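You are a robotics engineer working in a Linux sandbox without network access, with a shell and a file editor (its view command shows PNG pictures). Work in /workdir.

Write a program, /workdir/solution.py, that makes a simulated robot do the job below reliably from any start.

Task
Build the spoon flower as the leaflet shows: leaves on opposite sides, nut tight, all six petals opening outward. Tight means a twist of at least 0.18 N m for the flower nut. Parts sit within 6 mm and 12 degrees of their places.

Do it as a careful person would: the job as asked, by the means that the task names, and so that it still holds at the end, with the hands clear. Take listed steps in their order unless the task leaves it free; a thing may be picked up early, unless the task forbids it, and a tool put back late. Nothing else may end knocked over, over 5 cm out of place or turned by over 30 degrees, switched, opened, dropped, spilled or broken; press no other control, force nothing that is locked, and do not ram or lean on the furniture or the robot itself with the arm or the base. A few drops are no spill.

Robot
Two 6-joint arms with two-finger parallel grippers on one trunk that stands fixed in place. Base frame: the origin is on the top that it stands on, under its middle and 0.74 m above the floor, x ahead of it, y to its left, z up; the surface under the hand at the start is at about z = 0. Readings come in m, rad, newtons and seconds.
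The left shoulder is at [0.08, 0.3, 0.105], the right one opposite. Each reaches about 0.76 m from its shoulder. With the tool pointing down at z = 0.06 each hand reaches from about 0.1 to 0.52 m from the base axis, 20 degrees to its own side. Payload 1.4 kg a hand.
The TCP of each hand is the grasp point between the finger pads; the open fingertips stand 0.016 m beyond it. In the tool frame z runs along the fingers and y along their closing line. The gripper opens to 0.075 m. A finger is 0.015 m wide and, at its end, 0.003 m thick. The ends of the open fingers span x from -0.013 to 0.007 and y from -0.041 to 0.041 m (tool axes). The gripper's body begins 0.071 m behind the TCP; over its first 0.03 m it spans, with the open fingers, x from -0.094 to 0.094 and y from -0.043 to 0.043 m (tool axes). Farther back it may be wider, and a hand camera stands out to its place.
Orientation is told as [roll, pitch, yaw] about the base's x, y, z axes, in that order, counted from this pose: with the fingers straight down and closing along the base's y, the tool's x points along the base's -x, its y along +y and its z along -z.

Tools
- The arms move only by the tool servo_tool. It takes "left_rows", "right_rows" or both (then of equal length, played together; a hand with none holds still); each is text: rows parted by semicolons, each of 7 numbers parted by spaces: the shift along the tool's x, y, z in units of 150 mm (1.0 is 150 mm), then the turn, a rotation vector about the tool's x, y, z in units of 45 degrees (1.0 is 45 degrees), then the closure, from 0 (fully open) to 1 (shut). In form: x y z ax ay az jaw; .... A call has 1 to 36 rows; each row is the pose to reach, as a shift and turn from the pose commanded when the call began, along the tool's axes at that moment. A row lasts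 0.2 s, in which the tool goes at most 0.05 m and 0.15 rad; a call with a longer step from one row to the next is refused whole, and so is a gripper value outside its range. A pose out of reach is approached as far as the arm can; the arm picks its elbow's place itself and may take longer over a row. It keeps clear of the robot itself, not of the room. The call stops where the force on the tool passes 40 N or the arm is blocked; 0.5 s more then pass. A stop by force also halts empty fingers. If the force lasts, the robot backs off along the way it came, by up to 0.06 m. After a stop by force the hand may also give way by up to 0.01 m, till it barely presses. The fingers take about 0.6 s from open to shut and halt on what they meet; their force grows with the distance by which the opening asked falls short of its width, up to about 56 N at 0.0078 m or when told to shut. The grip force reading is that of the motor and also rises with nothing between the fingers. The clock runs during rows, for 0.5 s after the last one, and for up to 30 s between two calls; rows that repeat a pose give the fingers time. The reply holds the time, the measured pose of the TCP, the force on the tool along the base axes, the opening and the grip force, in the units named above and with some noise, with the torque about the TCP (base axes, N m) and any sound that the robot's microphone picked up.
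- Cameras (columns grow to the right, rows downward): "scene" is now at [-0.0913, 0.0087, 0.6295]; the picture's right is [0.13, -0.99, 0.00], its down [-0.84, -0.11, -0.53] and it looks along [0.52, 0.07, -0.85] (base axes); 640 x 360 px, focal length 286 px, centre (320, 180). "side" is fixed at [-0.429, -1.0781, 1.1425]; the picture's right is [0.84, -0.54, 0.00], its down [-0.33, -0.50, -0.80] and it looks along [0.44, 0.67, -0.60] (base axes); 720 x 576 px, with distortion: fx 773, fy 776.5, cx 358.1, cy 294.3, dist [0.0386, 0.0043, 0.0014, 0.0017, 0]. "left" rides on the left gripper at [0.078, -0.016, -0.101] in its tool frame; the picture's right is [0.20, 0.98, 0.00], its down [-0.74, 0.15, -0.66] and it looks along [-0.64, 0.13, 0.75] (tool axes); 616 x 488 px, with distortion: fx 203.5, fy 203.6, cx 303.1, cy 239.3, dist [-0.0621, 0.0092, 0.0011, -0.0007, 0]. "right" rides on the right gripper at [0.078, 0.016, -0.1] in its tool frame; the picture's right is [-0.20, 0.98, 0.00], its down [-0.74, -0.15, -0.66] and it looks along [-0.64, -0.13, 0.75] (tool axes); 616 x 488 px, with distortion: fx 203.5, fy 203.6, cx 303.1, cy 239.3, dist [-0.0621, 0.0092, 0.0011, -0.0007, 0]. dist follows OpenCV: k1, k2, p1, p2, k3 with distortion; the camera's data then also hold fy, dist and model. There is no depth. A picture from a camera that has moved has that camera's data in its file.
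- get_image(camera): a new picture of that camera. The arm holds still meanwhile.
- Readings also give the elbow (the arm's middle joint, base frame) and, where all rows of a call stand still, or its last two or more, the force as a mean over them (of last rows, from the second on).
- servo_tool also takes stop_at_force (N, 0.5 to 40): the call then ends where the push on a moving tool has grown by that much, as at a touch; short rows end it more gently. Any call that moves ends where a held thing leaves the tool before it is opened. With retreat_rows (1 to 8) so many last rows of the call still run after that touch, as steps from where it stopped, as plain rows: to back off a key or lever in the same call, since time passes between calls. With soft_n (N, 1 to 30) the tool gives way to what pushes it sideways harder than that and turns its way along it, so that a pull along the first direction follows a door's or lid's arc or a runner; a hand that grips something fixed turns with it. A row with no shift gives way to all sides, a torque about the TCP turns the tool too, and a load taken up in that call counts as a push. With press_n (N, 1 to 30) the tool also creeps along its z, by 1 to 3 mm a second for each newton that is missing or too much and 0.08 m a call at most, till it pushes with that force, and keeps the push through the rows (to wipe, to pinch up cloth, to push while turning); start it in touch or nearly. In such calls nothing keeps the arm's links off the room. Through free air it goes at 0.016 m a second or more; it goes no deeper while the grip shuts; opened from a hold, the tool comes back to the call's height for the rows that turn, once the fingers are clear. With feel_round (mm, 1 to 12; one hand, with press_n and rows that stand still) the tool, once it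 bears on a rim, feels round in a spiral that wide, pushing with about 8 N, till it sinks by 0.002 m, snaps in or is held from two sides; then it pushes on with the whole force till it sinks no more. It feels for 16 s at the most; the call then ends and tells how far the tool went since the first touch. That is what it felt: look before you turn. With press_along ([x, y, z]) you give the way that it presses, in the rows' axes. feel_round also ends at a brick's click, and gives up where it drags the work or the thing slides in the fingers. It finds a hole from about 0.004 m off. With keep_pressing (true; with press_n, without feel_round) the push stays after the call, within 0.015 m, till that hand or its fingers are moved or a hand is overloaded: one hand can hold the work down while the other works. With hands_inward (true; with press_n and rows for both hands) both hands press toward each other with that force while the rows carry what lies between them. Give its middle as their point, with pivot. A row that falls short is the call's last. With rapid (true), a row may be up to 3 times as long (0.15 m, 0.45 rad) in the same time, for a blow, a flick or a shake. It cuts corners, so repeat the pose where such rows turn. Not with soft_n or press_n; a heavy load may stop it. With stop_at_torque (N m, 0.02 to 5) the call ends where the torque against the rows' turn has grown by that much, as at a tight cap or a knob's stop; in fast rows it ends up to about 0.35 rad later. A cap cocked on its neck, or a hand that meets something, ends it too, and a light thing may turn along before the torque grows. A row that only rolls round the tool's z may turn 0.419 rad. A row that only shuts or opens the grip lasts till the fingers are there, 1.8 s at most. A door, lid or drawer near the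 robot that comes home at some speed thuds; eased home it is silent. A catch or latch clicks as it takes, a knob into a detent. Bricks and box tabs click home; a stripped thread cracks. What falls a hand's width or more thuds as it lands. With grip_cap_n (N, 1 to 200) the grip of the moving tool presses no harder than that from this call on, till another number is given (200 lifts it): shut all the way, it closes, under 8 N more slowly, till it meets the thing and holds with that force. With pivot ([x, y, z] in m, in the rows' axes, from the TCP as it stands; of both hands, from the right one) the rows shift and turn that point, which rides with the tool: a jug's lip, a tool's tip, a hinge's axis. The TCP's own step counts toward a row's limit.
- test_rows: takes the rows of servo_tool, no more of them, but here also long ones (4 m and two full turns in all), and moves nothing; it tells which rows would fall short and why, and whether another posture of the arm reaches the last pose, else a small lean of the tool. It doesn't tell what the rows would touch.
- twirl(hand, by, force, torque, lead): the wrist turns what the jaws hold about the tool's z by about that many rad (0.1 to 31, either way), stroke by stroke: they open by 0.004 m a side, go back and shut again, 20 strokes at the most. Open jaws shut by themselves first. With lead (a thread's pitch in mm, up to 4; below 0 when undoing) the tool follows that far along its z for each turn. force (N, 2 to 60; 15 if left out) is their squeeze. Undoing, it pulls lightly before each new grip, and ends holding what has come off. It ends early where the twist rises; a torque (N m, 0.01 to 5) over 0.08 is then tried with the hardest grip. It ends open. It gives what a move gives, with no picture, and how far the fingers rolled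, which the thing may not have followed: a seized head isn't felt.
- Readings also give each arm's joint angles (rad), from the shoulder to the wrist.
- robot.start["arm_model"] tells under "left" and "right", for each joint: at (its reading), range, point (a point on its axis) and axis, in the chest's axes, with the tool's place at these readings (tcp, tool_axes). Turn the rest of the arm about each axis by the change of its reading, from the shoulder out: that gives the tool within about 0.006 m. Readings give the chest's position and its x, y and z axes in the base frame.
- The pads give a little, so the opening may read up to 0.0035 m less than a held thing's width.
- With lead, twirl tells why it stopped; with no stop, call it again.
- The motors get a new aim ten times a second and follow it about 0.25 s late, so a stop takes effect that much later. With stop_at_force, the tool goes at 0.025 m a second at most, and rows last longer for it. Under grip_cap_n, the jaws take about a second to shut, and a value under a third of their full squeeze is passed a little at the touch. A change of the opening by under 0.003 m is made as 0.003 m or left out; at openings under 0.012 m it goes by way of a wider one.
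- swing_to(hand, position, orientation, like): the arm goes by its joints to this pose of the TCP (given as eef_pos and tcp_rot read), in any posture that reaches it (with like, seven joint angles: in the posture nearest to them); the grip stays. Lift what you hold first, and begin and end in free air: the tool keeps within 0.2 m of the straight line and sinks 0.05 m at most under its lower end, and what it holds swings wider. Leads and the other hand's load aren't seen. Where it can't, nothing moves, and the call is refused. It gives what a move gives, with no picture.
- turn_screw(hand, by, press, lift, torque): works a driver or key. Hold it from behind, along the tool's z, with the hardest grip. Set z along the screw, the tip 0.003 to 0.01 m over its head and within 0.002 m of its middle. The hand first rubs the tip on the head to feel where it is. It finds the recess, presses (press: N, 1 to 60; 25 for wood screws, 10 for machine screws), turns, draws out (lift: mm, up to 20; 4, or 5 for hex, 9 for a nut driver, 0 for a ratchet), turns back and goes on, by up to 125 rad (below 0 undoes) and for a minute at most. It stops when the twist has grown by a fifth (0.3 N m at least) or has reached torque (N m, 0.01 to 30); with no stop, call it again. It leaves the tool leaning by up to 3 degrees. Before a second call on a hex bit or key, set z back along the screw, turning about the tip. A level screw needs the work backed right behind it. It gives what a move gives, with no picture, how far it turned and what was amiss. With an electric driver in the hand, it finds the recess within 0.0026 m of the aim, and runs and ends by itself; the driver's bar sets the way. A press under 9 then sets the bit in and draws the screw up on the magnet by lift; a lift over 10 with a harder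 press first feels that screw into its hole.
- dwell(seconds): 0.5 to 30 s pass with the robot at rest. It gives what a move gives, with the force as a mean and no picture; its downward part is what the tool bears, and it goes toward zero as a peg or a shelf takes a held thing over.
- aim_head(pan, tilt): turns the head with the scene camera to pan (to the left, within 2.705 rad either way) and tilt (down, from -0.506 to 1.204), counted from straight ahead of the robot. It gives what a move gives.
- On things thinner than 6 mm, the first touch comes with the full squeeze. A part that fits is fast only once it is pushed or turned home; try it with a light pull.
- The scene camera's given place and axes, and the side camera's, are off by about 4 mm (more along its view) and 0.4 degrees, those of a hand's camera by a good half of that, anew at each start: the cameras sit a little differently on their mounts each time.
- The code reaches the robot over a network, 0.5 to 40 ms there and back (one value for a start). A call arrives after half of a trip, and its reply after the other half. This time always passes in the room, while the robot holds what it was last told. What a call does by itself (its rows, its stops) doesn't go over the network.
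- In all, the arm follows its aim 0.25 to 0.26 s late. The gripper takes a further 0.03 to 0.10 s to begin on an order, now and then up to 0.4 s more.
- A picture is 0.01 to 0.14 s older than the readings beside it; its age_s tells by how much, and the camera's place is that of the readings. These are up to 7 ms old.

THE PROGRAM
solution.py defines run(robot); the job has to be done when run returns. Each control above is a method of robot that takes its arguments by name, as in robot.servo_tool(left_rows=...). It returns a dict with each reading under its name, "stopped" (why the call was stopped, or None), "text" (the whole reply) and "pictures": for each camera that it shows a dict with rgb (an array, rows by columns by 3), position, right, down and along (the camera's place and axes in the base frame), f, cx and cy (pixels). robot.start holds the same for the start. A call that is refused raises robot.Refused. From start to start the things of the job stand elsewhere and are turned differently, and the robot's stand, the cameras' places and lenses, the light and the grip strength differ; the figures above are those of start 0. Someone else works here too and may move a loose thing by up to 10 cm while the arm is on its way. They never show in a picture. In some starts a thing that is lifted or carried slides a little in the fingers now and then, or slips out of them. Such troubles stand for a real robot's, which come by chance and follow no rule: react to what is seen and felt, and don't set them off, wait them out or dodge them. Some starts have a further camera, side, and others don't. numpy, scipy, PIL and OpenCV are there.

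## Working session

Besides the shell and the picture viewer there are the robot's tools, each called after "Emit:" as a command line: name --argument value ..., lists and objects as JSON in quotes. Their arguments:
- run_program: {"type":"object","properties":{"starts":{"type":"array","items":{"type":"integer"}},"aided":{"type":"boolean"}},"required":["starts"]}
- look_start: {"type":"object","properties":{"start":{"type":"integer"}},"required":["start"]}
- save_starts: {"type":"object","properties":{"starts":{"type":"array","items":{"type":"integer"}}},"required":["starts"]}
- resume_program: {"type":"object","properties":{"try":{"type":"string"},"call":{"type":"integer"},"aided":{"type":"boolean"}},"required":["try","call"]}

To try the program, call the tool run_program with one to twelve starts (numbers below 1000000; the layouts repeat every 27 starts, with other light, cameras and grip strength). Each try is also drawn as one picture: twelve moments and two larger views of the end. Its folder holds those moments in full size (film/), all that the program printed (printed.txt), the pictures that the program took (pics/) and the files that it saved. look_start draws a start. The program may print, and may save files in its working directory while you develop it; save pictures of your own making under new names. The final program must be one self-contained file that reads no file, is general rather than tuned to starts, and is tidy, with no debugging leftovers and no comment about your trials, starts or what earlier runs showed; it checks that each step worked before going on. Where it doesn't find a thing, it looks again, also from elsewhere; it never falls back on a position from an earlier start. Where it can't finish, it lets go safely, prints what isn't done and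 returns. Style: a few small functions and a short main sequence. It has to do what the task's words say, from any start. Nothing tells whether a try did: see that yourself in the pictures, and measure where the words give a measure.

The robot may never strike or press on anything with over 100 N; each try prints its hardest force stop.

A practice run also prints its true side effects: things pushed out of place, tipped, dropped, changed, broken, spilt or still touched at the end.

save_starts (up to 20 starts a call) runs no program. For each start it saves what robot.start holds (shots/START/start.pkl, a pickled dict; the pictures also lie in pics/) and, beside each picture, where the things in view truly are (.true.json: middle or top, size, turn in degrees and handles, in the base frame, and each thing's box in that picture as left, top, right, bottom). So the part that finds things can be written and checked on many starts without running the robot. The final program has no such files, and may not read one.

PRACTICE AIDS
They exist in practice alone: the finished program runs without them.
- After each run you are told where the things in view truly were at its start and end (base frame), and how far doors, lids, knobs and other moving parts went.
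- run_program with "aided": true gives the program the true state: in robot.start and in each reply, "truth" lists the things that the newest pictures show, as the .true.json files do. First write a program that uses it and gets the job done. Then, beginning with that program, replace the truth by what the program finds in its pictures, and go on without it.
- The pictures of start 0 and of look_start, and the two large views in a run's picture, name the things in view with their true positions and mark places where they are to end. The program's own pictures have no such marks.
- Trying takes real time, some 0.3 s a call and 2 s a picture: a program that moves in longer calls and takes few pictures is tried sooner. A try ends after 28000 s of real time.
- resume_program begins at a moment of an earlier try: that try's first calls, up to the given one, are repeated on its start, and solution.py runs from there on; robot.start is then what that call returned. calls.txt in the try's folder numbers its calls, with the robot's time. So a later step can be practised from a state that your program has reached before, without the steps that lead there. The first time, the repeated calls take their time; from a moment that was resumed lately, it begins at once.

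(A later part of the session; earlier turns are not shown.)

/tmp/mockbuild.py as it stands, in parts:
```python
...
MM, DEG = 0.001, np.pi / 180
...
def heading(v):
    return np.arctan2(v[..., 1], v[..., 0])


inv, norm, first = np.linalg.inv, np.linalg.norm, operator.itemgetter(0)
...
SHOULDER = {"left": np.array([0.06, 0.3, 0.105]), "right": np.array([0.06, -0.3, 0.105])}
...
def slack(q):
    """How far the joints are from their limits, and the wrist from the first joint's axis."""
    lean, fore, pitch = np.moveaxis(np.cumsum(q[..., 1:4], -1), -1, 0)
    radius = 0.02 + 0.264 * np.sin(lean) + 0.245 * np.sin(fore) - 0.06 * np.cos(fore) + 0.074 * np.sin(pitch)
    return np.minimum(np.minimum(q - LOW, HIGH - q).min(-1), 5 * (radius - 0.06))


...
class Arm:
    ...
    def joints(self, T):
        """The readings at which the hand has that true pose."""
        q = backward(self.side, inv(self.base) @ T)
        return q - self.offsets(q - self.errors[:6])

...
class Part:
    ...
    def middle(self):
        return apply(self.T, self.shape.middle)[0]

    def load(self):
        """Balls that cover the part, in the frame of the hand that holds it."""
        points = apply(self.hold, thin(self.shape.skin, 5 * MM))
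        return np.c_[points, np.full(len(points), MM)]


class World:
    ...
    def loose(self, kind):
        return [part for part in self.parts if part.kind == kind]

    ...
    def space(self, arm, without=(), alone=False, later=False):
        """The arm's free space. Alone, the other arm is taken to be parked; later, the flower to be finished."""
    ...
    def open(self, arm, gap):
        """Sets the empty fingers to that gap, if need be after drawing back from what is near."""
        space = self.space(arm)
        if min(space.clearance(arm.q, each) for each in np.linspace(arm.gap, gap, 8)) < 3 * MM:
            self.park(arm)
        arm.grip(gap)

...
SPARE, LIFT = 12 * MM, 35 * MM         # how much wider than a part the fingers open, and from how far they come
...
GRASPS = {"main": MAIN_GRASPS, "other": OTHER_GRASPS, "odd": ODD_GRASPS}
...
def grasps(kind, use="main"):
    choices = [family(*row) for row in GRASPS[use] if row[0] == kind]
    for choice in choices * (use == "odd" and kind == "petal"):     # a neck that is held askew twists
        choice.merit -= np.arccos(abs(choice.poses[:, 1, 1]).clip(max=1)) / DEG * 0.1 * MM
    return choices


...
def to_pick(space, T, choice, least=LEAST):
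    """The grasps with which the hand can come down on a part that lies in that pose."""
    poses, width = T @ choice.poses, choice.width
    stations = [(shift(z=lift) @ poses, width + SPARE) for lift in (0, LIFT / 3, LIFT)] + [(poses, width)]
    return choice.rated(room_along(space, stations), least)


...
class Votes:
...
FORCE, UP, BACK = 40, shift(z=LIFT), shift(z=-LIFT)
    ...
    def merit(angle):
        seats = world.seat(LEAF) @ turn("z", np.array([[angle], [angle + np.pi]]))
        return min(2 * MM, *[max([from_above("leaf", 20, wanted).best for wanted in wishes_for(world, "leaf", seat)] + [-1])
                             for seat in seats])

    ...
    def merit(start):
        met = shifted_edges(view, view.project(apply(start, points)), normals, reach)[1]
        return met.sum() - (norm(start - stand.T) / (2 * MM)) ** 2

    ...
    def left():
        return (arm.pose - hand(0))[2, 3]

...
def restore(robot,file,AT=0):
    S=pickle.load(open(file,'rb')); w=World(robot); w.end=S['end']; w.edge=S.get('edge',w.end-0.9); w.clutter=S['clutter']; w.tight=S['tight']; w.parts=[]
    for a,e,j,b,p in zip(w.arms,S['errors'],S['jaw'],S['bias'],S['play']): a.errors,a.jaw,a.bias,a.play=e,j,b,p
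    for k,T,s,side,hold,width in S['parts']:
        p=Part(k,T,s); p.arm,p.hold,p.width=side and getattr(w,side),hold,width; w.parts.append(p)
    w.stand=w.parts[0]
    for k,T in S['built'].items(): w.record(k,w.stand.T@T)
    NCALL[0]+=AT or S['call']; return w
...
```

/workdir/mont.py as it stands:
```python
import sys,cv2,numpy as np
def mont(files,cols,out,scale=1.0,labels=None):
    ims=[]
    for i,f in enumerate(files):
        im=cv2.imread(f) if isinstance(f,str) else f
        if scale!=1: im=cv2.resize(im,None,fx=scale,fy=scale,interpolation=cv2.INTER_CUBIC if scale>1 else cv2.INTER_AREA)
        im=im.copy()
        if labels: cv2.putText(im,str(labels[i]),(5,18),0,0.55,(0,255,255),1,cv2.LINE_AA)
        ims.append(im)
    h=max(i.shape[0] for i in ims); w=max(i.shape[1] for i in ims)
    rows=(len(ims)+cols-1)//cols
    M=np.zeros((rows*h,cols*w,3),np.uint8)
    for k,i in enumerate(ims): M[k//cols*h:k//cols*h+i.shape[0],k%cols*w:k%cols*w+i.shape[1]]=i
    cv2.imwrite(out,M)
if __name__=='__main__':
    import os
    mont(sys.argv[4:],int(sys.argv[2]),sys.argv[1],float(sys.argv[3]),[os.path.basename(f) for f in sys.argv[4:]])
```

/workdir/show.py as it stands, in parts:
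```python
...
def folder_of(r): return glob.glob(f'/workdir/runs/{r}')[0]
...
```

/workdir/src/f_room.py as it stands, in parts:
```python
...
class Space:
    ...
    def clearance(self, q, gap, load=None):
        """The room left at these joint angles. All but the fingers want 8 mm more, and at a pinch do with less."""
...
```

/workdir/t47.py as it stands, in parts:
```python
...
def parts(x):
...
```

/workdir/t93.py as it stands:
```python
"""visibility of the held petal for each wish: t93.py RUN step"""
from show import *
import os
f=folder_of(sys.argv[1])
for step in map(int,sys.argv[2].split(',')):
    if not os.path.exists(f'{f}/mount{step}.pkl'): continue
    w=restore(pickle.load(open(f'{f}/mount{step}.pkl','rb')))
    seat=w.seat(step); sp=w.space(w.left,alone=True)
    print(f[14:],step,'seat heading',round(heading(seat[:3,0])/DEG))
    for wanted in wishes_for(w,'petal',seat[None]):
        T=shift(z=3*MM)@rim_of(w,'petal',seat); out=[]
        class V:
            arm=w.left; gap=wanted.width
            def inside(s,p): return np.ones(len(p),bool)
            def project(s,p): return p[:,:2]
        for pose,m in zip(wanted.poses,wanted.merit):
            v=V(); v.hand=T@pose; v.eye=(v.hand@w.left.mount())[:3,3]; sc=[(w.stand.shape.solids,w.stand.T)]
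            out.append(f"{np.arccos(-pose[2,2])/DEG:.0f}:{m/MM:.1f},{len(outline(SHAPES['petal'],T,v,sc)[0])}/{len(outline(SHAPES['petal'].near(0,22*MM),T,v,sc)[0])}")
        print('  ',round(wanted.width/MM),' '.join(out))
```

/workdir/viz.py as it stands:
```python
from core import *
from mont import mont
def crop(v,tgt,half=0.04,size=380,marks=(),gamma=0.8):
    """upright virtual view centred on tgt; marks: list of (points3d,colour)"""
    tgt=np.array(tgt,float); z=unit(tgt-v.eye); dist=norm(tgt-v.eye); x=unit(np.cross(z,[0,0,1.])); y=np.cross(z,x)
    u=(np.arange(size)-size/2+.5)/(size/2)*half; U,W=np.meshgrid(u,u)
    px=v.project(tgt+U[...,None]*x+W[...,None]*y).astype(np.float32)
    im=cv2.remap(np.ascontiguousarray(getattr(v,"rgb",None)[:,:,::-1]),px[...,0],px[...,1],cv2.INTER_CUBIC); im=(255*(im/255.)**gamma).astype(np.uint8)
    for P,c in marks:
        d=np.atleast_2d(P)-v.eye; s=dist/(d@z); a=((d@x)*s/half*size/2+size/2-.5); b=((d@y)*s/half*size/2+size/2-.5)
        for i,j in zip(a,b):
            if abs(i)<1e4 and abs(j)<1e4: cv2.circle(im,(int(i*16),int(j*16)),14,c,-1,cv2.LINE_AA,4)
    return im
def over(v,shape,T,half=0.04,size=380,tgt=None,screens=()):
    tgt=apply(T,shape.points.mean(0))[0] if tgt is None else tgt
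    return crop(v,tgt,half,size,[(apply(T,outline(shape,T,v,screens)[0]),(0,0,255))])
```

```bash
cd /workdir; sed -n 1,110p src/j_survey.py; ls; ls tries 2>/dev/null | tail -12
```

```text
# ---------------------------------------------------------------- looking over the bench

def bench_end(view):
    """The y of the bench's left end."""
    cells = grid((-0.05, 0.5), (-0.2, 1.1), (0, 0), 4 * MM)[:, :, 0]
    pixels = view.project(cells)
    tone, shown = sample(tones(view), pixels), view.shows(pixels)
    usual = np.median(tone[shown & (abs(cells) < 0.2).all(-1)], 0)
    bare = shown & (abs(tone - usual) < [0.55, 0.1, 0.15]).all(-1)
    label = cv2.connectedComponents(bare.astype(np.uint8))[1]
    bare &= np.bincount(label.ravel())[label] > 400
    return cells[0, np.flatnonzero(bare.sum(0) > 8)[-1], 1]


def wake(world):
    """Lifts both hands and finds the bench's end, which the left arm may hide in any one picture."""
    world.robot.aim_head(pan=0.4, tilt=1.05)
    views = [world.look()]
    for arm in world.arms:
        if abs(arm.q[0]) > 0.4:         # turned aside, it may be under something past the bench, so it first draws in, level
            arm.travel(arm.joints(shift(0, -0.07 * np.sign(arm.q[0]), -3 * MM) @ arm.pose))
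            arm.travel(np.r_[arm.q[0], np.array([-15, 107, 85]) * DEG, arm.q[4:]])
        arm.travel(FOLDED + [arm.q[0].clip(-0.4, 0.4), 0, 0, 0, 0, 0])
    views.append(world.look())
    world.left.travel(FOLDED - [0.4, 0, 0, 0, 0, 0])
    world.end = max(bench_end(view) for view in views + [world.look()])
    world.edge = world.end - 0.9


def outlooks(arm, points, distances, rises):
    """Random hand poses in reach, and their cameras, that look down on one of the points from those distances and slopes."""
    def draw(low, high):
        return RNG.uniform(low, high, 30000)

    camera = (shift(*RNG.choice(points, 30000).T) @ turn("z", draw(-np.pi, np.pi)) @ turn("y", np.arccos(-draw(*rises)))
              @ shift(z=-np.exp(draw(*np.log(distances)))) @ turn("z", draw(-np.pi, np.pi))
              @ turn("x", draw(-0.3, 0.7)) @ turn("y", draw(-0.7, 0.7)))
    camera = camera[slack(arm.joints(camera @ inv(arm.mount()))) > 0.12]
    return camera @ inv(arm.mount()), camera


def in_sight(arm, cameras, targets, margin):
    """Which targets lie in the picture of each camera pose, by that margin beside the arm's own hand."""
    P = apply(inv(cameras), targets)
    shown = (abs(P[..., :2]) + 2 * margin < [1.3, 1.05] * P[..., 2:]).all(-1)
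    for solid in hand_solids(arm.gap):
        shown[shown] = ~solid.hides(arm.mount()[:3, 3], apply(arm.mount(), P[shown]), margin)
    return shown


def lookouts(world, arm, targets, count, covered, height):
    """Hand poses that show the targets from near by, above all those that are little covered so far."""
    hand, camera = outlooks(arm, targets, (height - 0.07, 0.42), (0.7, 1))
    q, eye = arm.joints(hand), camera[:, :3, 3]
    good = np.flatnonzero((camera[:, 2, 2] < -0.55) & (abs(eye[:, 2] - height) < 0.09) & (hand[:, 2, 3] > height - 0.11))[:2500]
    good = good[world.space(arm, alone=True).clearance(q[good], arm.gap) > 15 * MM]
    q, hand, eye = q[good], hand[good], eye[good, None]
    worth = in_sight(arm, camera[good], targets, 5 * MM) * eye[..., 2] / np.maximum(norm(targets - eye, axis=-1), height) ** 5
    chosen = []
    for _ in range(count if len(good) else 0):
        best = np.log(20 + covered + worth).sum(1).argmax()
        chosen.append(best)
        covered += worth[best]
        worth[norm(eye - eye[best], axis=(1, 2)) < 0.08] *= 0.2
    return hand[sorted(chosen, key=lambda i: q[i, 5])]


def tour(world, counts, height, used=()):
    """So many pictures of the work place by each hand's camera, from about that height, to add to those already used."""
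    targets = grid((0.02, 0.62), (world.edge + 0.14, world.end), (0, 0), 0.05).reshape(-1, 3)
    targets = targets[cKDTree(world.clutter).query(targets)[0] > 0.02]
    views, covered = [], np.zeros(len(targets))
    for view in used:
        covered += view.shows(view.project(targets)) * view.eye[2] / np.maximum(norm(targets - view.eye, axis=1), height) ** 5
    for arm, count in zip((world.right, world.left), counts):
        for T in lookouts(world, arm, targets, count, covered, height):
            with contextlib.suppress(Failed):
                world.move(arm, T)
                views.append(world.look(arm))
        world.park(arm)
    return views


def high_tour(world):
    """A tour on which the hands keep above all that may stand on the bench. If a part is lacking, it takes in more of it."""
    for arm in world.arms:
        world.park(arm)
    world.unseen = taken_up(2, max(apply(part.T, part.shape.points)[:, 2].max() for part in [world.stand] + world.coming()) + 6 * MM)
    if world.lacking:
        world.edge = min(world.edge, -0.4)
    return tour(world, (10 + 4 * world.lacking, 13), 0.27)


def unhidden(space, point, eyes, size):
    """From which of these eyes no other thing hides one of that size at the point."""
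    sight = point + unit(eyes - point)[..., None, :] * np.arange(size, 0.09 + size, 2 * MM)[:, None]
    return space.tree.query(sight)[0].min(-1) > 3 * MM


def viewpoint(space, point, eyes, rises, size):
    """The hand pose from which the camera adds most to what these eyes tell of a thing of that size at the point.
    It looks down at a slope between the rises. Returns the doubt that is left and the pose."""
    def told(eye):
        ray = unit(point - eye)
        return (np.eye(3) - ray[:, :, None] * ray[:, None]) / np.maximum(norm(point - eye, axis=1), 0.1 + size)[:, None, None] ** 2

    arm = space.arm
    hand, camera = outlooks(arm, [point], (0.09 + size, 0.5), rises)
    good = in_sight(arm, camera, point, 20 * MM)[:, 0]
    hand, eye = hand[good], camera[good, :3, 3]
__pycache__
b_camera_sift.py
ba.py
build.py
cal0.pkl
cal25.pkl
core.py
crops.py
data.py
dev.py
dev2.py
dither.pkl
e1.py
e2.py
e3.py
e4.py
e5.py
e6.py
ed.py
err25.pkl
fiterr.py
free0.pkl
free25.pkl
grip_view.py
kin.py
lg.sh
lib0.py
mock.py
mock2.py
mock3.py
mock4.py
mock5.py
mocks.sh
mont.py
o1.txt
o2.txt
old
old_views.py
pics
plot.py
pulse.pkl
recut.py
runs
selfcol.pkl
shapefit.py
shots
show.py
solution.py
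src
start0
stats.py
t1.py
t10.py
t11.py
t12.py
t13.py
t14.py
t15.py
t16.py
t17.py
t18.py
t19.py
t2.py
t20.py
t21.py
t22.py
t23.py
t24.py
t25.py
t26.py
t27.py
t28.py
t29.py
t3.py
t30.py
t31.py
t32.py
t33.py
t34.py
t35.py
t36.py
t37.py
t4.py
t40.py
t41.py
t42.py
t43.py
t44.py
t45.py
t46.py
t47.py
t48.py
t49.py
t5.py
t50.py
t51.py
t52.py
t53.py
t54.py
t55.py
t56.py
t57.py
t58.py
t59.py
t6.py
t60.py
t61.py
t62.py
t63.py
t64.py
t65.py
t66.py
t67.py
t7.py
t70.py
t71.py
t72.py
t73.py
t74.py
t75.py
t76.py
t77.py
t78.py
t79.py
t8.py
t80.py
t81.py
t82.py
t83.py
t84.py
t85.py
t86.py
t87.py
t88.py
t89.py
t9.py
t90.py
t91.py
t92.py
t93.py
truth.py
v
var1.py
var2.py
var3.py
var4.py
var5.py
var6.py
variants.py
viz.py
x1.py
x2.py
x3.py
x_petal046.py
xlib.py
```

```bash
cd /workdir; cp -r src old/src_v17; export OMP_NUM_THREADS=1; (timeout 100 python3 t93.py 063_start319 9,10,11,12,13 | cut -c1-420) & (timeout 100 python3 t93.py 063_start304 11,12,13 | cut -c1-420 > /tmp/o304.txt; timeout 100 python3 t93.py 063_start308 11,12,13 | cut -c1-420 >> /tmp/o304.txt); wait; cat /tmp/o304.txt; cat src/d_fit.py | sed -n 1,75p
```

```text
063_start319 9 seat heading -157
   36 60:11.9,112/37 56:11.9,112/37 52:11.7,112/37 64:11.7,112/37 48:11.5,112/37 68:11.5,111/37 44:11.3,112/37 72:11.3,111/37 76:11.1,111/37 40:11.1,112/37 36:10.9,119/37 80:10.9,115/41 32:10.7,125/37 84:10.7,115/41 88:10.5,115/41 92:10.3,115/41 28:9.3,114/37 96:8.6,115/41
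   7 45:11.8,129/37 45:11.8,63/27 43:11.6,86/16 43:11.6,127/37 43:11.6,73/32 41:11.5,97/21 41:11.5,99/37 41:11.5,122/36 41:11.5,79/34 40:11.5,84/36 40:11.5,110/27 40:11.5,119/35 40:11.5,93/37 39:11.5,113/31 39:11.5,88/37 45:10.1,73/9 43:9.5,102/37
063_start319 10 seat heading -37
   7 67:11.1,113/37 72:10.9,114/37 76:10.7,111/37 81:10.5,115/37 85:10.2,111/37 90:10.0,117/41 95:9.8,112/38 99:9.5,105/30 104:8.7,96/22
063_start319 11 seat heading 143
   7 45:11.8,116/24 67:3.1,41/14 72:2.9,31/17 76:2.7,23/18 81:2.5,19/19 85:1.3,19/19
063_start319 12 seat heading 23
   36 60:2.2,0/0 56:2.2,14/0 64:2.1,0/0 52:2.0,37/0 68:1.9,0/0 48:1.9,66/0 44:1.7,69/0 40:1.6,69/0 36:1.4,72/0 32:1.3,79/0 28:-0.1,82/0
063_start304 11 seat heading 145
   7 45:11.8,128/37 43:9.5,123/36 67:3.1,65/20 72:2.9,59/21 76:2.7,42/14 81:2.5,47/24 85:2.2,37/25 90:1.3,24/24
063_start304 12 seat heading 25
   36 56:3.9,0/0 60:3.9,0/0 52:3.7,28/0 64:3.7,0/0 48:3.5,68/0 44:3.3,69/0 40:3.1,71/0 36:2.9,75/0 32:2.7,80/0 28:2.5,83/1 68:2.0,0/0 24:0.2,85/2
063_start304 13 seat heading -95
   7 45:11.8,93/25 43:11.6,96/33 41:11.5,98/37 67:3.1,52/25 72:2.9,49/27 76:2.7,48/28 81:1.9,47/30
063_start308 11 seat heading 145
   7 45:11.8,122/30 43:11.6,126/36 67:3.1,46/12 72:2.5,33/15 85:2.2,17/17 81:2.2,19/19 76:2.1,17/10
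063_start308 12 seat heading 25
   36 56:3.9,15/0 60:3.8,0/0 52:3.7,40/0 64:3.6,0/0 48:3.5,67/0 68:3.4,0/0 44:3.3,69/0 40:3.1,70/0 36:2.9,72/0 32:2.7,79/0 28:2.5,84/1
063_start308 13 seat heading -95
   7 45:11.2,105/36 67:3.1,56/22 72:2.9,53/24 76:2.7,51/25 81:1.9,49/27 85:1.1,45/29
# ---------------------------------------------------------------- fitting shapes to the edges in pictures

TONES = np.float32([[0.25, 0.5, 0.25], [2, -2, 0], [1, 1, -2]]).T


def tones(view):
    """Lightness and two colour channels, all independent of the exposure."""
    return cv2.transform(np.log(cv2.GaussianBlur(view.smooth, (0, 0), 0.6), dtype=np.float32), TONES.T)


def sample(image, pixels):
    flat = pixels.reshape(-1, 2).astype(np.float32)
    flat = np.pad(flat, ((0, -len(flat) % 512 or 512 * (not len(flat))), (0, 0))).reshape(-1, 512, 2)
    values = cv2.remap(image, flat, None, cv2.INTER_LINEAR, borderMode=cv2.BORDER_REPLICATE)
    return values.reshape(flat.size // 2, -1)[:pixels.size // 2].reshape(pixels.shape[:-1] + image.shape[2:])


def outline(shape, T, view, screens=()):
    """Points (in the shape's frame) of the edges that the view shows, and their outward normals in the picture."""
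    eye = apply(inv(T), view.eye)[0]
    point, along, left, right = np.swapaxes(shape.edges, 0, 1)
    a, b = ((eye - point) * left).sum(1) > 0, ((eye - point) * right).sum(1) > 0
    keep = (a != b) | (a & b & ((left * right).sum(1) < 0.7))
    point, along = point[keep], along[keep] * np.where(a[keep], -1, 1)[:, None]
    keep = view.inside(view.project(apply(T, point)))
    for solid in shape.solids:
        keep &= ~solid.hides(eye, point, -0.1 * MM)
    for solids, S in list(screens) + ([(hand_solids(view.gap), view.hand)] if view.arm else []):
        for solid in solids:
            keep &= ~solid.hides(apply(inv(S), view.eye)[0], apply(inv(S) @ T, point), 0.8 * MM)
    point, along = point[keep], along[keep]
    step = view.project(apply(T, point + along * MM)) - view.project(apply(T, point))
    return point, unit(step)[:, ::-1] * [1, -1]


def nearest_edges(view, pixels, normals, reach):
    """How far along its normal each pixel is from an edge, and how clear that edge is (0 to 1)."""
    offsets = np.arange(-reach - 1, reach + 1.01, 0.5)
    strip = sample(view.smooth, pixels[:, None] + offsets[:, None] * normals[:, None]).astype(np.float32)
    offsets, slope = offsets[1:-1], norm((strip[:, 2:] - strip[:, :-2]) / strip.mean(1, keepdims=True) @ TONES, axis=-1)
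    peak = (slope[:, 1:-1] >= slope[:, :-2]) & (slope[:, 1:-1] >= slope[:, 2:])
    merit = peak * np.sqrt(slope[:, 1:-1]) * np.exp(-0.7 * (offsets[1:-1] / reach) ** 2)
    i, k = np.arange(len(pixels)), merit.argmax(1) + 1
    before, at, after = slope[i, k - 1], slope[i, k], slope[i, k + 1]
    between = np.clip(0.5 * (before - after) / (before - 2 * at + after - 1e-9), -0.5, 0.5)
    return offsets[k] + 0.5 * between, peak[i, k - 1] * at ** 2 / (at ** 2 + 0.04 ** 2)


@functools.lru_cache(4)
def edge_maps(view):
    """For eight directions, how clearly (0 to 255) each pixel lies on an edge across it. In the dark, grain mimics edges."""
    tone, maps, most = cv2.transform(np.log(view.smooth, dtype=np.float32), TONES.T), [], 0
    faint = 0.05 ** 2 + (2.6 * FINE / view.smooth[..., 1].astype(np.float32)) ** 2
    y, x = np.mgrid[-2:3, -2:3]
    for angle in np.arange(8) * np.pi / 8:
        across, along = np.cos(angle) * x + np.sin(angle) * y, np.cos(angle) * y - np.sin(angle) * x
        kernel = across * np.exp(-across ** 2 - along ** 2 / 4)
        sharp = cv2.transform(cv2.filter2D(tone, -1, kernel / (kernel * across).sum()) ** 2, np.ones((1, 3))) + 1e-9
        peak = cv2.dilate(sharp, np.uint8((abs(along) < 0.6) & (abs(across) < 1.5)))
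        maps.append((255 * sharp / (sharp + faint) * (sharp / peak) ** 2, sharp))
        most = np.maximum(most, sharp)
    return np.array([np.uint8(clear * ((sharp / most) ** 2) ** 2) for clear, sharp in maps])


def shifted_edges(view, pixels, normals, reach):
    """The same for the one shift of all the pixels that lays them best on edges."""
    shifts = np.mgrid[-reach:reach + 1, -reach:reach + 1].reshape(2, -1)
    shifts, maps = shifts[:, norm(shifts, axis=0) <= reach], edge_maps(view)
    direction = np.round(heading(normals) * 8 / np.pi).astype(int) % 8
    at = np.ravel_multi_index((direction, *pixels.round().astype(int).T[::-1]), maps.shape, mode="clip")
    met = maps.take(at[:, None] + [1, maps.shape[2]] @ shifts, mode="clip")
    best = (met.sum(0) * (1 - 0.25 * (norm(shifts, axis=0) / reach) ** 2)).argmax()
    return normals @ shifts[:, best], met[:, best] / 255
```

```bash
cd /workdir; ls runs | tail -9; f=$(ls -d runs/*063_start308*); grep -n -A200 "MOUNT 13" $f/log.txt | cut -c1-230 | head -70
```

```text
063_start298
063_start300
063_start304
063_start308
063_start312
063_start318
063_start319
063_start320
063_start321
285: 2813 c1711 v333 MOUNT 13 petal
286- 2814 c1711 v333   better place left 1 
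287- 2814 c1711 v333   take left petal [602.5  650.09   3.46] tilt 48 rel 66 merit -13.9
288- 2837 c1732 v334 FAILED in close_on the petal is not in the left hand as it should be ['close_on', 'check_hold'] [56 59] []
289- 2908 c1809 v357    tour 23 65
290- 2928 c1809 v357    fixtures 21
291- 2984 c1846 v368    tour 11 47
292- 3027 c1852 v370    closer 368l0.26 369l0.27 13
293- 3032 c1852 v370      near petal 0.63 err 887
294- 3032 c1852 v370    found petal 8 [0.63] 29
295- 3059 c1873 v374    closer 370l0.12 371l0.15 372r0.16 373l0.13 27
296- 3076 c1873 v374 SURVEY stand [357.6  395.03   0.28] yaw -91 pe63/348/58 234
297: 3076 c1873 v374 MOUNT 13 petal
298- 3078 c1873 v374   better place left 2 
299- 3078 c1873 v374   take left petal [609.62 644.2    3.39] tilt 51 rel 60 merit -17.0
300- 3105 c1894 v375 FAILED in close_on the petal is not in the left hand as it should be ['close_on', 'check_hold'] [56 56] []
301- 3176 c1969 v398    tour 23 66
302- 3202 c1969 v398    fixtures 26
303- 3257 c2008 v409    tour 11 44
304- 3301 c2014 v411    closer 409l0.25 410l0.27 13
305- 3306 c2014 v411      near petal 0.6 err 891
306- 3306 c2014 v411    found petal 8 [0.6] 33
307- 3331 c2036 v415    closer 411l0.13 412l0.15 413l0.14 414l0.13 24
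308- 3358 c2036 v415 SURVEY stand [357.6  395.03   0.28] yaw -91 pe60/351/68 248
309: 3358 c2036 v415 MOUNT 13 petal
310- 3364 c2036 v415   better place left 6 
311- 3364 c2036 v415   take left petal [618.55 640.16   5.21] tilt 58 rel 54 merit -18.3
312- 3399 c2060 v416 FAILED in close_on the petal is not in the left hand as it should be ['close_on', 'check_hold'] [40 39] []
313- 3482 c2142 v439    tour 23 76
314- 3501 c2142 v439    fixtures 19
315- 3556 c2178 v450    tour 11 47
316- 3582 c2178 v450    found petal 8 [] 9
317- 3726 c2184 v452    closer 450l0.31 451l0.35 13
318- 3730 c2184 v452      near petal 0.46 err 892
319- 3740 c2192 v454    closer 452l0.21 453l0.20 10
320- 3743 c2192 v454      near petal 0.25 err 609
321- 3754 c2200 v456    closer 454l0.19 455l0.20 11
322- 3758 c2200 v456      near petal 0.35 err 367
323- 3765 c2207 v458    closer 456l0.24 457l0.37 8
324- 3769 c2207 v458      near petal 0.26 err 660
325- 3776 c2213 v460    closer 458l0.36 459r0.47 8
326- 3781 c2213 v460      near petal 0.18 err 621
327- 3781 c2213 v460    found petal 109 [0.46] 199
328- 3800 c2229 v464    closer 460l0.12 461l0.16 462r0.14 463l0.14 20
329- 3823 c2229 v464 SURVEY stand [357.6  395.03   0.28] yaw -91 pe46/352/60 418
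330: 3824 c2229 v464 MOUNT 13 petal
331- 3824 c2229 v464   better place left 1 
332- 3824 c2229 v464   take left petal [620.87 639.48   1.02] tilt 57 rel 42 merit -31.6
333- 3851 c2249 v465 FAILED in close_on the petal is not in the left hand as it should be ['close_on', 'check_hold'] [42 45] []
334- 3914 c2317 v488    tour 23 53
335- 3933 c2317 v488    fixtures 19
336- 3983 c2355 v499    tour 11 40
337- 4028 c2360 v501    closer 499l0.26 500r0.46 10
338- 4036 c2360 v501      near petal 0.27 err 561
339- 4036 c2360 v501    found petal 8 [] 29
340- 4247 c2372 v503    closer 501r0.23 502l0.23 21
341- 4253 c2372 v503      near petal 0.2 err 550
342- 4263 c2380 v505    closer 503l0.20 504l0.27 10
343- 4267 c2380 v505      near petal 0.15 err 383
344- 4276 c2388 v507    closer 505l0.18 506l0.19 9
345- 4279 c2388 v507      near petal 0.13 err 356
346- 4289 c2399 v509    closer 507l0.22 508r0.20 10
347- 4292 c2399 v509      near petal 0.14 err 363
348- 4300 c2405 v511    closer 509r0.35 510l0.41 8
349- 4303 c2405 v511      near petal 0.22 err 581
350- 4303 c2405 v511    found petal 96 [] 267
351- 4342 c2444 v522    tour 11 39
352- 4382 c2444 v522    found petal 14 [] 17
353- 4477 c2451 v524    closer 522r0.27 523l0.39 13
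354- 4480 c2451 v524      near petal 0.16 err 618
```

```bash
cd /workdir; f=runs/063_start308; grep -n -E "SURVEY|MOUNT|take|put |FAILED|better|MISSING" $f/log.txt | cut -c1-260 | head -72; cat $f/printed.txt | head -20; ls $f | grep -v view | head -80 | tr '\n' ' '; cat > t94.py <<'E'
from show import *
import glob
for f in sorted(glob.glob('runs/06[0-3]_start*')):
    try: w=restore(pickle.load(open(f'{f}/survey0.pkl','rb')))
    except Exception as e: continue
    n=int(f.split('start')[1])
    P=sorted((round(norm(p.middle-SHOULDER['left']),2),round(norm(p.middle-SHOULDER['right']),2),p.kind,(p.middle[:2]*1000).round().astype(int).tolist()) for p in w.parts[3:])
    P=sorted(P,key=lambda x:-min(x[:2]))[:2]
    print(f[5:],n%27,(w.stand.T[:2,3]*1000).round(),P)
E
OMP_NUM_THREADS=1 timeout 100 python3 t94.py
```

```text
19:  639 c164 v49 SURVEY stand [357.6  395.03   0.28] yaw -91 ho57/339/0 pe74/130/62 pe74/196/58 pe66/348/63 pe63/347/58 pe62/119/58 pe59/291/58 le80/369/20 le77/226/20 sl82/194/0 sl81/143/0 sl80/209/0 di79/112/0 nu84/269/0 632
20:  643 c164 v49   better place left 1 
21:  643 c164 v49   take left petal [482.1  371.31   2.74] tilt 22 rel 80 merit 5.1
23:  661 c181 v50   put left [239.38  -6.99   0.38]
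24:  676 c190 v50 MOUNT 0 sleeve
25:  677 c190 v50   take left sleeve [225.47 372.86  17.68] tilt 45 rel 45 merit 11.6
39:  763 c268 v59 MOUNT 1 leaf
40:  764 c268 v59   better place left 1 
41:  764 c268 v59   take left leaf [181.66  77.45  11.78] tilt 12 rel 25 merit 5.2
43:  777 c281 v60   put left [245.97  65.85   3.08]
44:  785 c288 v60   take left leaf [205.58  48.55  11.55] tilt 43 rel 25 merit 5.7
55:  852 c346 v69 MOUNT 2 sleeve
56:  853 c346 v69   take left sleeve [417.72 195.58  27.71] tilt 45 rel 45 merit 11.6
69:  948 c421 v78 MOUNT 3 leaf
70:  949 c421 v78   better place left 1 
71:  949 c421 v78   take left leaf [140.86 386.07  11.57] tilt 10 rel 20 merit 4.6
73:  963 c435 v79   put left [169.66  44.54   3.08]
74:  980 c446 v79   take left leaf [205.66  69.94  11.55] tilt 16 rel 30 merit 8.8
85: 1048 c499 v88 MOUNT 4 sleeve
86: 1049 c499 v88   take left sleeve [188.62 319.46  17.78] tilt 36 rel 36 merit 10.8
98: 1115 c558 v97 MOUNT 5 holder
99: 1115 c558 v97   take left holder [373.5   58.17   8.73] tilt 25 rel 25 merit 12.0
112: 1178 c619 v108 MOUNT 6 disc
113: 1178 c619 v108   take left disc [269.63 453.25   3.61] tilt 22 rel 22 merit 7.5
116: 1190 c634 v109 FAILED in take the left arm stopped in row 8 (left hand): the held thing left the tool; the commanded pose is now the measured one ['take', '_ghook', 'glide', 'wiggle', '_shook', 'send'] [] []
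126: 1402 c755 v149 SURVEY stand [357.6  395.03   0.28] yaw -91 pe73/196/58 pe71/130/62 pe66/447/58 pe66/347/58 pe64/347/58 pe62/291/58 di78/111/0 nu84/269/0 210
127: 1404 c755 v149 MOUNT 6 disc
128: 1405 c755 v149   take left disc [270.92 454.22   3.48] tilt 22 rel 22 merit 7.5
141: 1471 c810 v160 MOUNT 7 nut
142: 1472 c810 v160   take left nut [121.58 508.17  12.8 ] tilt 30 rel 30 merit 12.0
162: 1816 c1025 v175 MOUNT 8 petal
163: 1817 c1025 v175   take right petal [199.56 -18.58   3.11] tilt 16 rel 42 merit 6.7
191: 2046 c1193 v219 MOUNT 9 petal
192: 2047 c1193 v219   better place left 1 
193: 2047 c1193 v219   take left petal [355.42 525.47  13.97] tilt 6 rel 66 merit 5.6
195: 2064 c1210 v220   put left [239.59  35.57   0.38]
196: 2079 c1219 v220   take right petal [270.72  64.79   3.16] tilt 26 rel 84 merit 11.0
213: 2207 c1315 v240 MOUNT 10 petal
214: 2207 c1315 v240   take left petal [ 74.04 584.45   1.98] tilt 2 rel 60 merit 10.8
226: 2338 c1396 v256 MOUNT 11 petal
227: 2339 c1396 v256   better place left 1 
228: 2339 c1396 v256   take left petal [451.73 572.36  12.57] tilt 38 rel 96 merit 5.5
230: 2354 c1410 v257   put left [316.22  60.33   0.38]
231: 2373 c1420 v257   take right petal [357.14  75.88   3.16] tilt 44 rel 102 merit 11.9
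247: 2513 c1513 v277 MOUNT 12 petal
248: 2515 c1513 v277   better place left 2 
249: 2515 c1513 v277   take left petal [271.02 671.76   3.02] tilt 15 rel 72 merit 1.7
251: 2533 c1527 v278   put left [207.93  -1.3    0.38]
252: 2556 c1538 v278   take left petal [240.82  26.95   3.16] tilt 2 rel 60 merit 11.8
285: 2813 c1711 v333 MOUNT 13 petal
286: 2814 c1711 v333   better place left 1 
287: 2814 c1711 v333   take left petal [602.5  650.09   3.46] tilt 48 rel 66 merit -13.9
288: 2837 c1732 v334 FAILED in close_on the petal is not in the left hand as it should be ['close_on', 'check_hold'] [56 59] []
296: 3076 c1873 v374 SURVEY stand [357.6  395.03   0.28] yaw -91 pe63/348/58 234
297: 3076 c1873 v374 MOUNT 13 petal
298: 3078 c1873 v374   better place left 2 
299: 3078 c1873 v374   take left petal [609.62 644.2    3.39] tilt 51 rel 60 merit -17.0
300: 3105 c1894 v375 FAILED in close_on the petal is not in the left hand as it should be ['close_on', 'check_hold'] [56 56] []
308: 3358 c2036 v415 SURVEY stand [357.6  395.03   0.28] yaw -91 pe60/351/68 248
309: 3358 c2036 v415 MOUNT 13 petal
310: 3364 c2036 v415   better place left 6 
311: 3364 c2036 v415   take left petal [618.55 640.16   5.21] tilt 58 rel 54 merit -18.3
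312: 3399 c2060 v416 FAILED in close_on the petal is not in the left hand as it should be ['close_on', 'check_hold'] [40 39] []
329: 3823 c2229 v464 SURVEY stand [357.6  395.03   0.28] yaw -91 pe46/352/60 418
330: 3824 c2229 v464 MOUNT 13 petal
331: 3824 c2229 v464   better place left 1 
332: 3824 c2229 v464   take left petal [620.87 639.48   1.02] tilt 57 rel 42 merit -31.6
333: 3851 c2249 v465 FAILED in close_on the petal is not in the left hand as it should be ['close_on', 'check_hold'] [42 45] []
364: 4728 c2525 v543 SURVEY stand [357.6  395.03   0.28] yaw -91  869
365: 4728 c2525 v543 MISSING petal 1
370: 4772 c2546 v547 MOUNT 13 petal
371: 4772 c2546 v547 FAILED in fetch there is no petal that can be taken ['fetch'] [] []
Trouble: the left arm stopped in row 8 (left hand): the held thing left the tool; the commanded pose is now the measured one.
Trouble: the petal is not in the left hand as it should be.
Trouble: the petal is not in the left hand as it should be.
Trouble: the petal is not in the left hand as it should be.
Trouble: the petal is not in the left hand as it should be.
Trouble: there is no petal that can be taken.
dev stop
calls.txt end.pkl enter0.pkl enter1.pkl enter10.pkl enter11.pkl enter12.pkl enter2.pkl enter3.pkl enter4.pkl enter5.pkl enter6.pkl enter7.pkl enter8.pkl enter9.pkl fail1732.pkl fail1894.pkl fail2060.pkl fail2249.pkl fail2546.pkl fail634.pkl film film.png log.txt mount0.pkl mount1.pkl mount10.pkl mount11.pkl mount12.pkl mount13.pkl mount2.pkl mount3.pkl mount4.pkl mount5.pkl mount6.pkl mount7.pkl mount8.pkl mount9.pkl over11.pkl over8.pkl over9.pkl pics printed.txt solution.py stop633.pkl stop990.pkl survey0.pkl survey13.pkl survey6.pkl tighten.pkl 060_start135 0 [358.  95.] [(np.float64(0.54), np.float64(0.88), 'petal', [582, 396]), (np.float64(0.69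), np.float64(0.51), 'sleeve', [551, -175])]
060_start136 1 [357. 295.] [(np.float64(0.52), np.float64(0.53), 'holder', [480, 2]), (np.float64(0.52), np.float64(1.0), 'petal', [465, 606])]
060_start137 2 [358. 295.] [(np.float64(0.61), np.float64(0.61), 'holder', [584, -2]), (np.float64(0.54), np.float64(0.54), 'sleeve', [499, 4])]
060_start140 5 [308.  45.] [(np.float64(0.48), np.float64(0.52), 'nut', [453, 31]), (np.float64(0.45), np.float64(0.46), 'sleeve', [390, 5])]
060_start141 6 [308.  45.] [(np.float64(0.55), np.float64(0.39), 'sleeve', [399, -124]), (np.float64(0.68), np.float64(0.37), 'leaf', [415, -275])]
060_start142 7 [359. 495.] [(np.float64(0.5), np.float64(1.01), 'petal', [411, 647]), (np.float64(0.49), np.float64(1.08), 'nut', [157, 772])]
060_start146 11 [357. 395.] [(np.float64(0.65), np.float64(1.1), 'petal', [603, 650]), (np.float64(0.49), np.float64(0.96), 'petal', [451, 572])]
060_start154 19 [357.  43.] [(np.float64(0.77), np.float64(0.59), 'holder', [635, -198]), (np.float64(0.49), np.float64(0.53), 'petal', [459, 31])]
060_start157 22 [358. 496.] [(np.float64(0.5), np.float64(1.02), 'petal', [385, 665]), (np.float64(0.48), np.float64(0.93), 'petal', [466, 532])]
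061_start163 1 [358. 295.] [(np.float64(0.52), np.float64(0.53), 'holder', [481, 2]), (np.float64(0.52), np.float64(1.0), 'petal', [464, 606])]
061_start190 1 [357. 295.] [(np.float64(0.52), np.float64(0.53), 'holder', [480, 2]), (np.float64(0.52), np.float64(1.0), 'petal', [464, 606])]
061_start217 1 [357. 295.] [(np.float64(0.52), np.float64(0.53), 'holder', [479, 2]), (np.float64(0.52), np.float64(1.0), 'petal', [464, 606])]
061_start244 1 [357. 295.] [(np.float64(0.52), np.float64(0.53), 'holder', [480, 2]), (np.float64(0.52), np.float64(1.0), 'petal', [464, 605])]
062_start170 8 [357. 194.] [(np.float64(0.52), np.float64(0.46), 'sleeve', [435, -53]), (np.float64(0.44), np.float64(0.64), 'holder', [472, 179])]
062_start171 9 [358.  95.] [(np.float64(0.69), np.float64(0.53), 'sleeve', [561, -167]), (np.float64(0.5), np.float64(0.83), 'petal', [541, 365])]
062_start175 13 [358.  95.] [(np.float64(0.5), np.float64(0.58), 'disc', [491, 72]), (np.float64(0.51), np.float64(0.47), 'sleeve', [442, -29])]
062_start176 14 [358.  46.] [(np.float64(0.52), np.float64(0.52), 'sleeve', [472, 1]), (np.float64(0.47), np.float64(0.56), 'petal', [460, 85])]
062_start179 17 [357.  46.] [(np.float64(0.5), np.float64(0.51), 'leaf', [456, 3]), (np.float64(0.76), np.float64(0.49), 'holder', [540, -280])]
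062_start182 20 [359. 196.] [(np.float64(0.5), np.float64(0.48), 'disc', [437, -20]), (np.float64(0.45), np.float64(0.61), 'holder', [472, 141])]
062_start183 21 [357. 395.] [(np.float64(0.51), np.float64(0.97), 'petal', [492, 559]), (np.float64(0.49), np.float64(0.58), 'holder', [486, 84])]
062_start186 24 [308.  45.] [(np.float64(0.45), np.float64(0.56), 'petal', [450, 90]), (np.float64(0.44), np.float64(0.48), 'leaf', [396, 31])]
062_start187 25 [358.  95.] [(np.float64(0.7), np.float64(0.48), 'disc', [517, -216]), (np.float64(0.47), np.float64(0.64), 'petal', [494, 159])]
063_start298 1 [357. 295.] [(np.float64(0.52), np.float64(0.53), 'holder', [480, 2]), (np.float64(0.52), np.float64(1.0), 'petal', [464, 605])]
063_start300 3 [359.  95.] [(np.float64(0.54), np.float64(0.85), 'petal', [590, 354]), (np.float64(0.65), np.float64(0.5), 'disc', [527, -145])]
063_start304 7 [359. 496.] [(np.float64(0.51), np.float64(0.69), 'sleeve', [546, 184]), (np.float64(0.5), np.float64(1.01), 'petal', [411, 647])]
063_start308 11 [358. 395.] [(np.float64(0.66), np.float64(1.1), 'petal', [604, 650]), (np.float64(0.49), np.float64(0.96), 'petal', [452, 572])]
063_start312 15 [358.  94.] [(np.float64(0.5), np.float64(0.57), 'sleeve', [490, 61]), (np.float64(0.49), np.float64(0.62), 'sleeve', [506, 126])]
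063_start318 21 [356. 395.] [(np.float64(0.51), np.float64(0.97), 'petal', [491, 560]), (np.float64(0.49), np.float64(0.58), 'holder', [486, 85])]
063_start319 22 [358. 497.] [(np.float64(0.5), np.float64(1.02), 'petal', [385, 665]), (np.float64(0.48), np.float64(0.93), 'petal', [465, 533])]
063_start320 23 [358.  95.] [(np.float64(0.51), np.float64(0.51), 'holder', [463, -3]), (np.float64(0.47), np.float64(0.66), 'sleeve', [503, 180])]
063_start321 24 [308.  45.] [(np.float64(0.45), np.float64(0.56), 'petal', [450, 89]), (np.float64(0.44), np.float64(0.48), 'leaf', [396, 31])]
```

```bash
cd /workdir; grep -n -E "take left petal|FAILED|END|closed" runs/060_start146/log.txt | cut -c1-200 | tail -22; ls runs | awk -F'start' '{ if ($2%27==11) print $0}'; cat > t95.py <<'E'
from show import *
f=folder_of('063_start308')
S=pickle.load(open(f'{f}/fail1732.pkl','rb')); print(np.array(S['q'])/DEG,S['gap'],S['end'])
w=restore(pickle.load(open(f'{f}/mount13.pkl','rb')))
p=w.loose('petal')[0]; print(p.T.round(3),heading(p.T[:3,0])/DEG)
sp=w.space(w.left,[p],alone=True)
for use in GRASPS:
    for c in grasps('petal',use):
        g=to_pick(sp,p.T,c,-0.03)
        if not len(g.poses): print(use,c.width,'none'); continue
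        print(use,c.width)
        for k in range(min(5,len(g.poses))):
            T=p.T@g.poses[k]; q=w.left.joints(T); qu=w.left.joints(UP@T)
            print('   ',round(g.merit[k]/MM,1),'tilt',round(np.arccos(-T[2,2])/DEG),'slack',round(slack(q)/DEG,1),round(slack(qu)/DEG,1),'clear',round(float(sp.clearance(q[None],c.width+SPARE)[0])/MM,1),round(float(sp.clearance(qu[None],c.width+SPARE)[0])/MM,1),(q/DEG).round(),(T[:3,3]/MM).round())
E
OMP_NUM_THREADS=1 timeout 100 python3 t95.py; python3 show.py 063_start308 333 335 1 2 >/dev/null 2>&1; cat src/f_room.py | sed -n 1,110p
```

```text
204: 2382 c1231 v195   take left petal [354.79 525.49  14.25] tilt 40 rel 102 merit 5.9
205: 2399 c1246 v196    closed [67 67] gap 5.0 moved [0.21 3.85 1.94 0.68 0.05 0.54] miss [-0.56  0.    0.73]
207: 2418 c1256 v196   take left petal [304.44  42.17   3.16] tilt 2 rel 60 merit 11.9
208: 2434 c1273 v197    closed [35 67] gap 34.2 moved [-1.82 -0.35 -3.38  0.96  0.07 -0.53] miss [-1.37  0.    0.33]
224: 2590 c1345 v215   take left petal [451.01 572.33  12.92] tilt 38 rel 96 merit 5.2
225: 2602 c1355 v216    closed [78 78] gap 5.0 moved [ 0.85 -0.63  1.95  0.24  0.01 -0.41] miss [ 0.17  0.   -0.42]
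228: 2642 c1381 v217    closed [64 64] gap 5.0 moved [-0.15  0.56 -0.83 -0.85 -0.17  0.57] miss [1.41 0.   0.75]
232: 2672 c1398 v218    closed [67 66] gap 6.1 moved [ 0.55  0.3   0.03 -1.3   0.49 -0.59] miss [-0.71 -0.    1.43]
252: 2907 c1489 v248   take left petal [270.71 672.     3.  ] tilt 2 rel 60 merit -2.9
253: 2930 c1510 v249    closed [65 65] gap 4.7 moved [-0.25 -0.71 -0.54 -0.05  0.14 -0.59] miss [-0.35 -0.    3.55]
255: 2947 c1520 v249   take left petal [187.64   9.76   3.16] tilt 2 rel 60 merit 11.9
256: 2960 c1533 v250    closed [58 58] gap 34.2 moved [ 0.58  2.02  0.9   0.2  -0.08  0.1 ] miss [0.81 0.   1.53]
277: 3143 c1633 v280   take left petal [602.51 650.12   3.2 ] tilt 50 rel 66 merit -48.7
278: 3169 c1655 v281    closed [57 58] gap 1.8 moved [ 0.18  0.53  1.07  0.7  -0.06  0.12] miss [-1.53  0.    0.3 ]
281: 3214 c1685 v282 FAILED in close_on the petal is not in the right hand as it should be ['close_on', 'check_hold'] [40 42] []
290: 3473 c1838 v321    closed [65 66] gap 5.0 moved [-0.29 -2.23 -0.97 -0.11  0.2  -0.11] miss [-0.73  0.   -0.2 ]
293: 3510 c1859 v322    closed [57 67] gap 6.1 moved [-0.66 -1.03 -1.07 -1.16 -0.39 -0.27] miss [ 0.27 -0.   -1.  ]
311: 3657 c1932 v338 FAILED in measure the petal has swung in the grip ['measure'] [25 32 28 35 25 31 31 30] []
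320: 3748 c1984 v348 FAILED in measure the petal has swung in the grip ['measure'] [49 41 48 29 39 45 42 32] []
352: 3959 c2131 v390 FAILED in mount the petal is not in its place ['mount'] [] []
385: 4884 c2402 v468 FAILED in fetch there is no petal that can be taken ['fetch'] [] []
402: 5203 c2554 v514 END [0, 1, 2, 3, 4, 5, 6, 7, 8, 9, 10, 11, 12] True cpu 1099 MB 521
038_start11
051_start38
052_start38
056_start65
057_start92
060_start146
063_start308
[[ 42.72  55.04  67.5   10.93  15.26 -99.19]
 [-25.29 -19.76  74.6   79.54  -0.03  -0.25]] [0.0, 0.0179] 0.71
# ---------------------------------------------------------------- keeping clear of things

def chain(p, q, radius, n):
    """Balls (x, y, z, radius) along a line, from millimetres."""
    return np.c_[np.linspace(p, q, n), np.full(n, radius)] * MM


def finger_balls():
    balls = []
    for z in (14.5, 10, 4, -3, -12, -24, -40, -58):
        radius, back = 1.5 + (16 - z) * 0.116, -8.5 - (16 - z) * 0.89
        balls.append(chain((6.5 - radius, radius, z), (back + radius, radius, z), radius, 5))
    return np.vstack(balls)


FINGER_BALLS = finger_balls()
HAND_BALLS = np.vstack([chain((-16, y, -90), (-86, y, -90), 25, 4) for y in (-25, 0, 25)]
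                       + [chain((-44, 0, -125), (-44, 0, -170), 35, 2), chain((0, 0, -130), (70, 0, -130), 14, 4)])
LENS_BALL = np.array([[92, 20, -120, 24]]) * MM
COARSE = np.r_[0:2 * len(FINGER_BALLS):7, -len(HAND_BALLS) - 1:0]     # enough of the hand's balls to keep other links off
LINK_BALLS = {1: chain((0, 0, 60), (0, 0, 264), 42, 5), 2: np.r_[chain((0, -18, 0), (0, 18, 0), 45, 2),
              chain((-60, 0, 50), (-60, 0, 245), 38, 5)],
              3: np.r_[chain((0, 0, 37), (0, 0, 74), 45, 2), chain((-40, 0, 74), (-70, 0, 74), 31, 2)]}
TRUNK = np.vstack([chain((0, 0, 0), (0, 0, 30), 57, 2), chain((0, 0, 80), (-120, 0, 450), 26, 12),
                   chain((75, -300, 105), (75, 300, 105), 48, 2)])
POSTS = np.vstack([chain((60, y, 20), (60, y, 105), 45, 3) for y in (-300, 300)])
# The robot's own guard against collisions takes some pieces to be larger than they are.
KNUCKLES = chain((-84, 28, -49), (11, 28, -49), 2, 4)
UPPER_ARM = chain((0, 0, 0), (0, 0, 264), 43, 9)
BERTH = np.outer(np.repeat([15, 38, 8], [5, 7, 4]), [0, 0, 0, MM])      # added to the links, between the arms
FEET = np.array([[(13, y - 113, -58), (107, y + 113, 58)] for y in (-300, 300)]) * MM


def carry(T, balls):
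    centres = apply(T, balls[:, :3])
    return np.concatenate([centres, np.broadcast_to(balls[:, 3:], centres.shape[:-1] + (1,))], -1)


def hand_balls(side, gap):
    finger = FINGER_BALLS + [0, gap / 2, 0, 0]
    return np.vstack([finger, finger * [1, -1, 1, 1], HAND_BALLS, LENS_BALL * [1, 1 if side == "right" else -1, 1, 1]])


def guarded_balls(side, gap):
    """The hand as the guard takes it."""
    knuckles = KNUCKLES + [0, gap / 2, 0, 0]
    return np.r_[knuckles, knuckles * [1, -1, 1, 1], hand_balls(side, gap)[COARSE]]


def body(arm, q, gap):
    """Balls that cover the hand, and others that cover the arm."""
    hand = arm.true(q)
    F = frames(arm.side, backward(arm.side, hand))
    links = np.concatenate([carry(F[j], balls) for j, balls in LINK_BALLS.items()], -2)
    return carry(hand, hand_balls(arm.side, gap)), links


def apart(balls, others):
    """The least distance between two sets of balls."""
    a, b = np.float32(balls[..., :, None, :]), np.float32(others[..., None, :, :])
    return (np.sqrt(sum((a[..., k] - b[..., k]) ** 2 for k in range(3))) - a[..., 3] - b[..., 3]).min((-1, -2))


def off_boxes(balls, boxes):
    """The least distance of the balls from the boxes, each given by two corners."""
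    beyond = np.maximum(boxes[:, 0] - balls[..., None, :3], balls[..., None, :3] - boxes[:, 1]).clip(0)
    return (np.sqrt(np.einsum("...k,...k", beyond, beyond).min(-1)) - balls[..., 3]).min(-1)


def guard_room(side, q, gap):
    """How far the hand is from where the guard would stop it at the trunk, the feet or its own upper arm."""
    F = frames(side, q)
    hand = carry(F[-1], guarded_balls(side, gap))
    trunk = apart(hand, TRUNK)
    hand[..., -1, 3] -= 10 * MM
    return np.min([trunk, apart(hand, carry(F[1], UPPER_ARM)), off_boxes(hand, FEET)], 0)


class Space:
    """The free space of one arm beside the other one at those joint angles, the points of things, barred boxes and the bench."""

    def __init__(self, arm, q, points, boxes, bench_end):
        self.arm, self.boxes, self.end, other = arm, np.array(boxes), bench_end, arm.other
        self.tree = cKDTree(points, balanced_tree=False, compact_nodes=False)
        hand, links = carry(other.true(q), guarded_balls(other.side, other.gap)), body(other, q, other.gap)[1]
        self.other, self.guarded = np.r_[hand, links], np.r_[hand, links + BERTH]

    def free(self, balls):
        """How far the balls are from the things and from the bench."""
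        distance = self.tree.query(balls[..., :3], distance_upper_bound=balls[..., 3].max(initial=0) + 0.04)[0]
        return (np.minimum(distance, np.maximum(balls[..., 2], balls[..., 1] - self.end)) - balls[..., 3]).min(-1)

    def clearance(self, q, gap, load=None):
        """The room left at these joint angles. All but the fingers want 8 mm more, and at a pinch do with less."""
        hand, links = body(self.arm, q, gap)
        fingers, bulk = np.split(hand, [2 * len(FINGER_BALLS)], -2)
        hand = carry(self.arm.true(q), guarded_balls(self.arm.side, gap))
        whole, wide = (np.concatenate([hand, rest], -2) for rest in (links, links + BERTH))
        room = [self.free(bulk), self.free(links), guard_room(self.arm.side, q, gap) + 2 * MM, apart(links[..., 5:, :], TRUNK),
                apart(wide, self.guarded) - 2 * MM, off_boxes(whole, self.boxes)]
        room = np.min(room, 0) - 8 * MM
        room = np.minimum(np.maximum(room, np.minimum(0.4 * room, room + 4 * MM)), self.free(fingers))
        if load is not None:
            load = carry(self.arm.true(q), load)
            few = load[..., ::5, :]
            room = np.min([room, self.free(load), off_boxes(few, np.r_[FEET, self.boxes]), apart(few, np.r_[TRUNK, self.other])], 0)
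        return room

    def advance(self, a, b, gap, load, ends, margin):
        """How far the straight way between joint angles stays clear by the margin, or near its ends by what they have."""Traceback (most recent call last):
  File "/workdir/t95.py", line 5, in <module>
    p=w.loose('petal')[0]; print(p.T.round(3),heading(p.T[:3,0])/DEG)
      ~~~~~~~~~~~~~~~~^^^
IndexError: list index out of range
```

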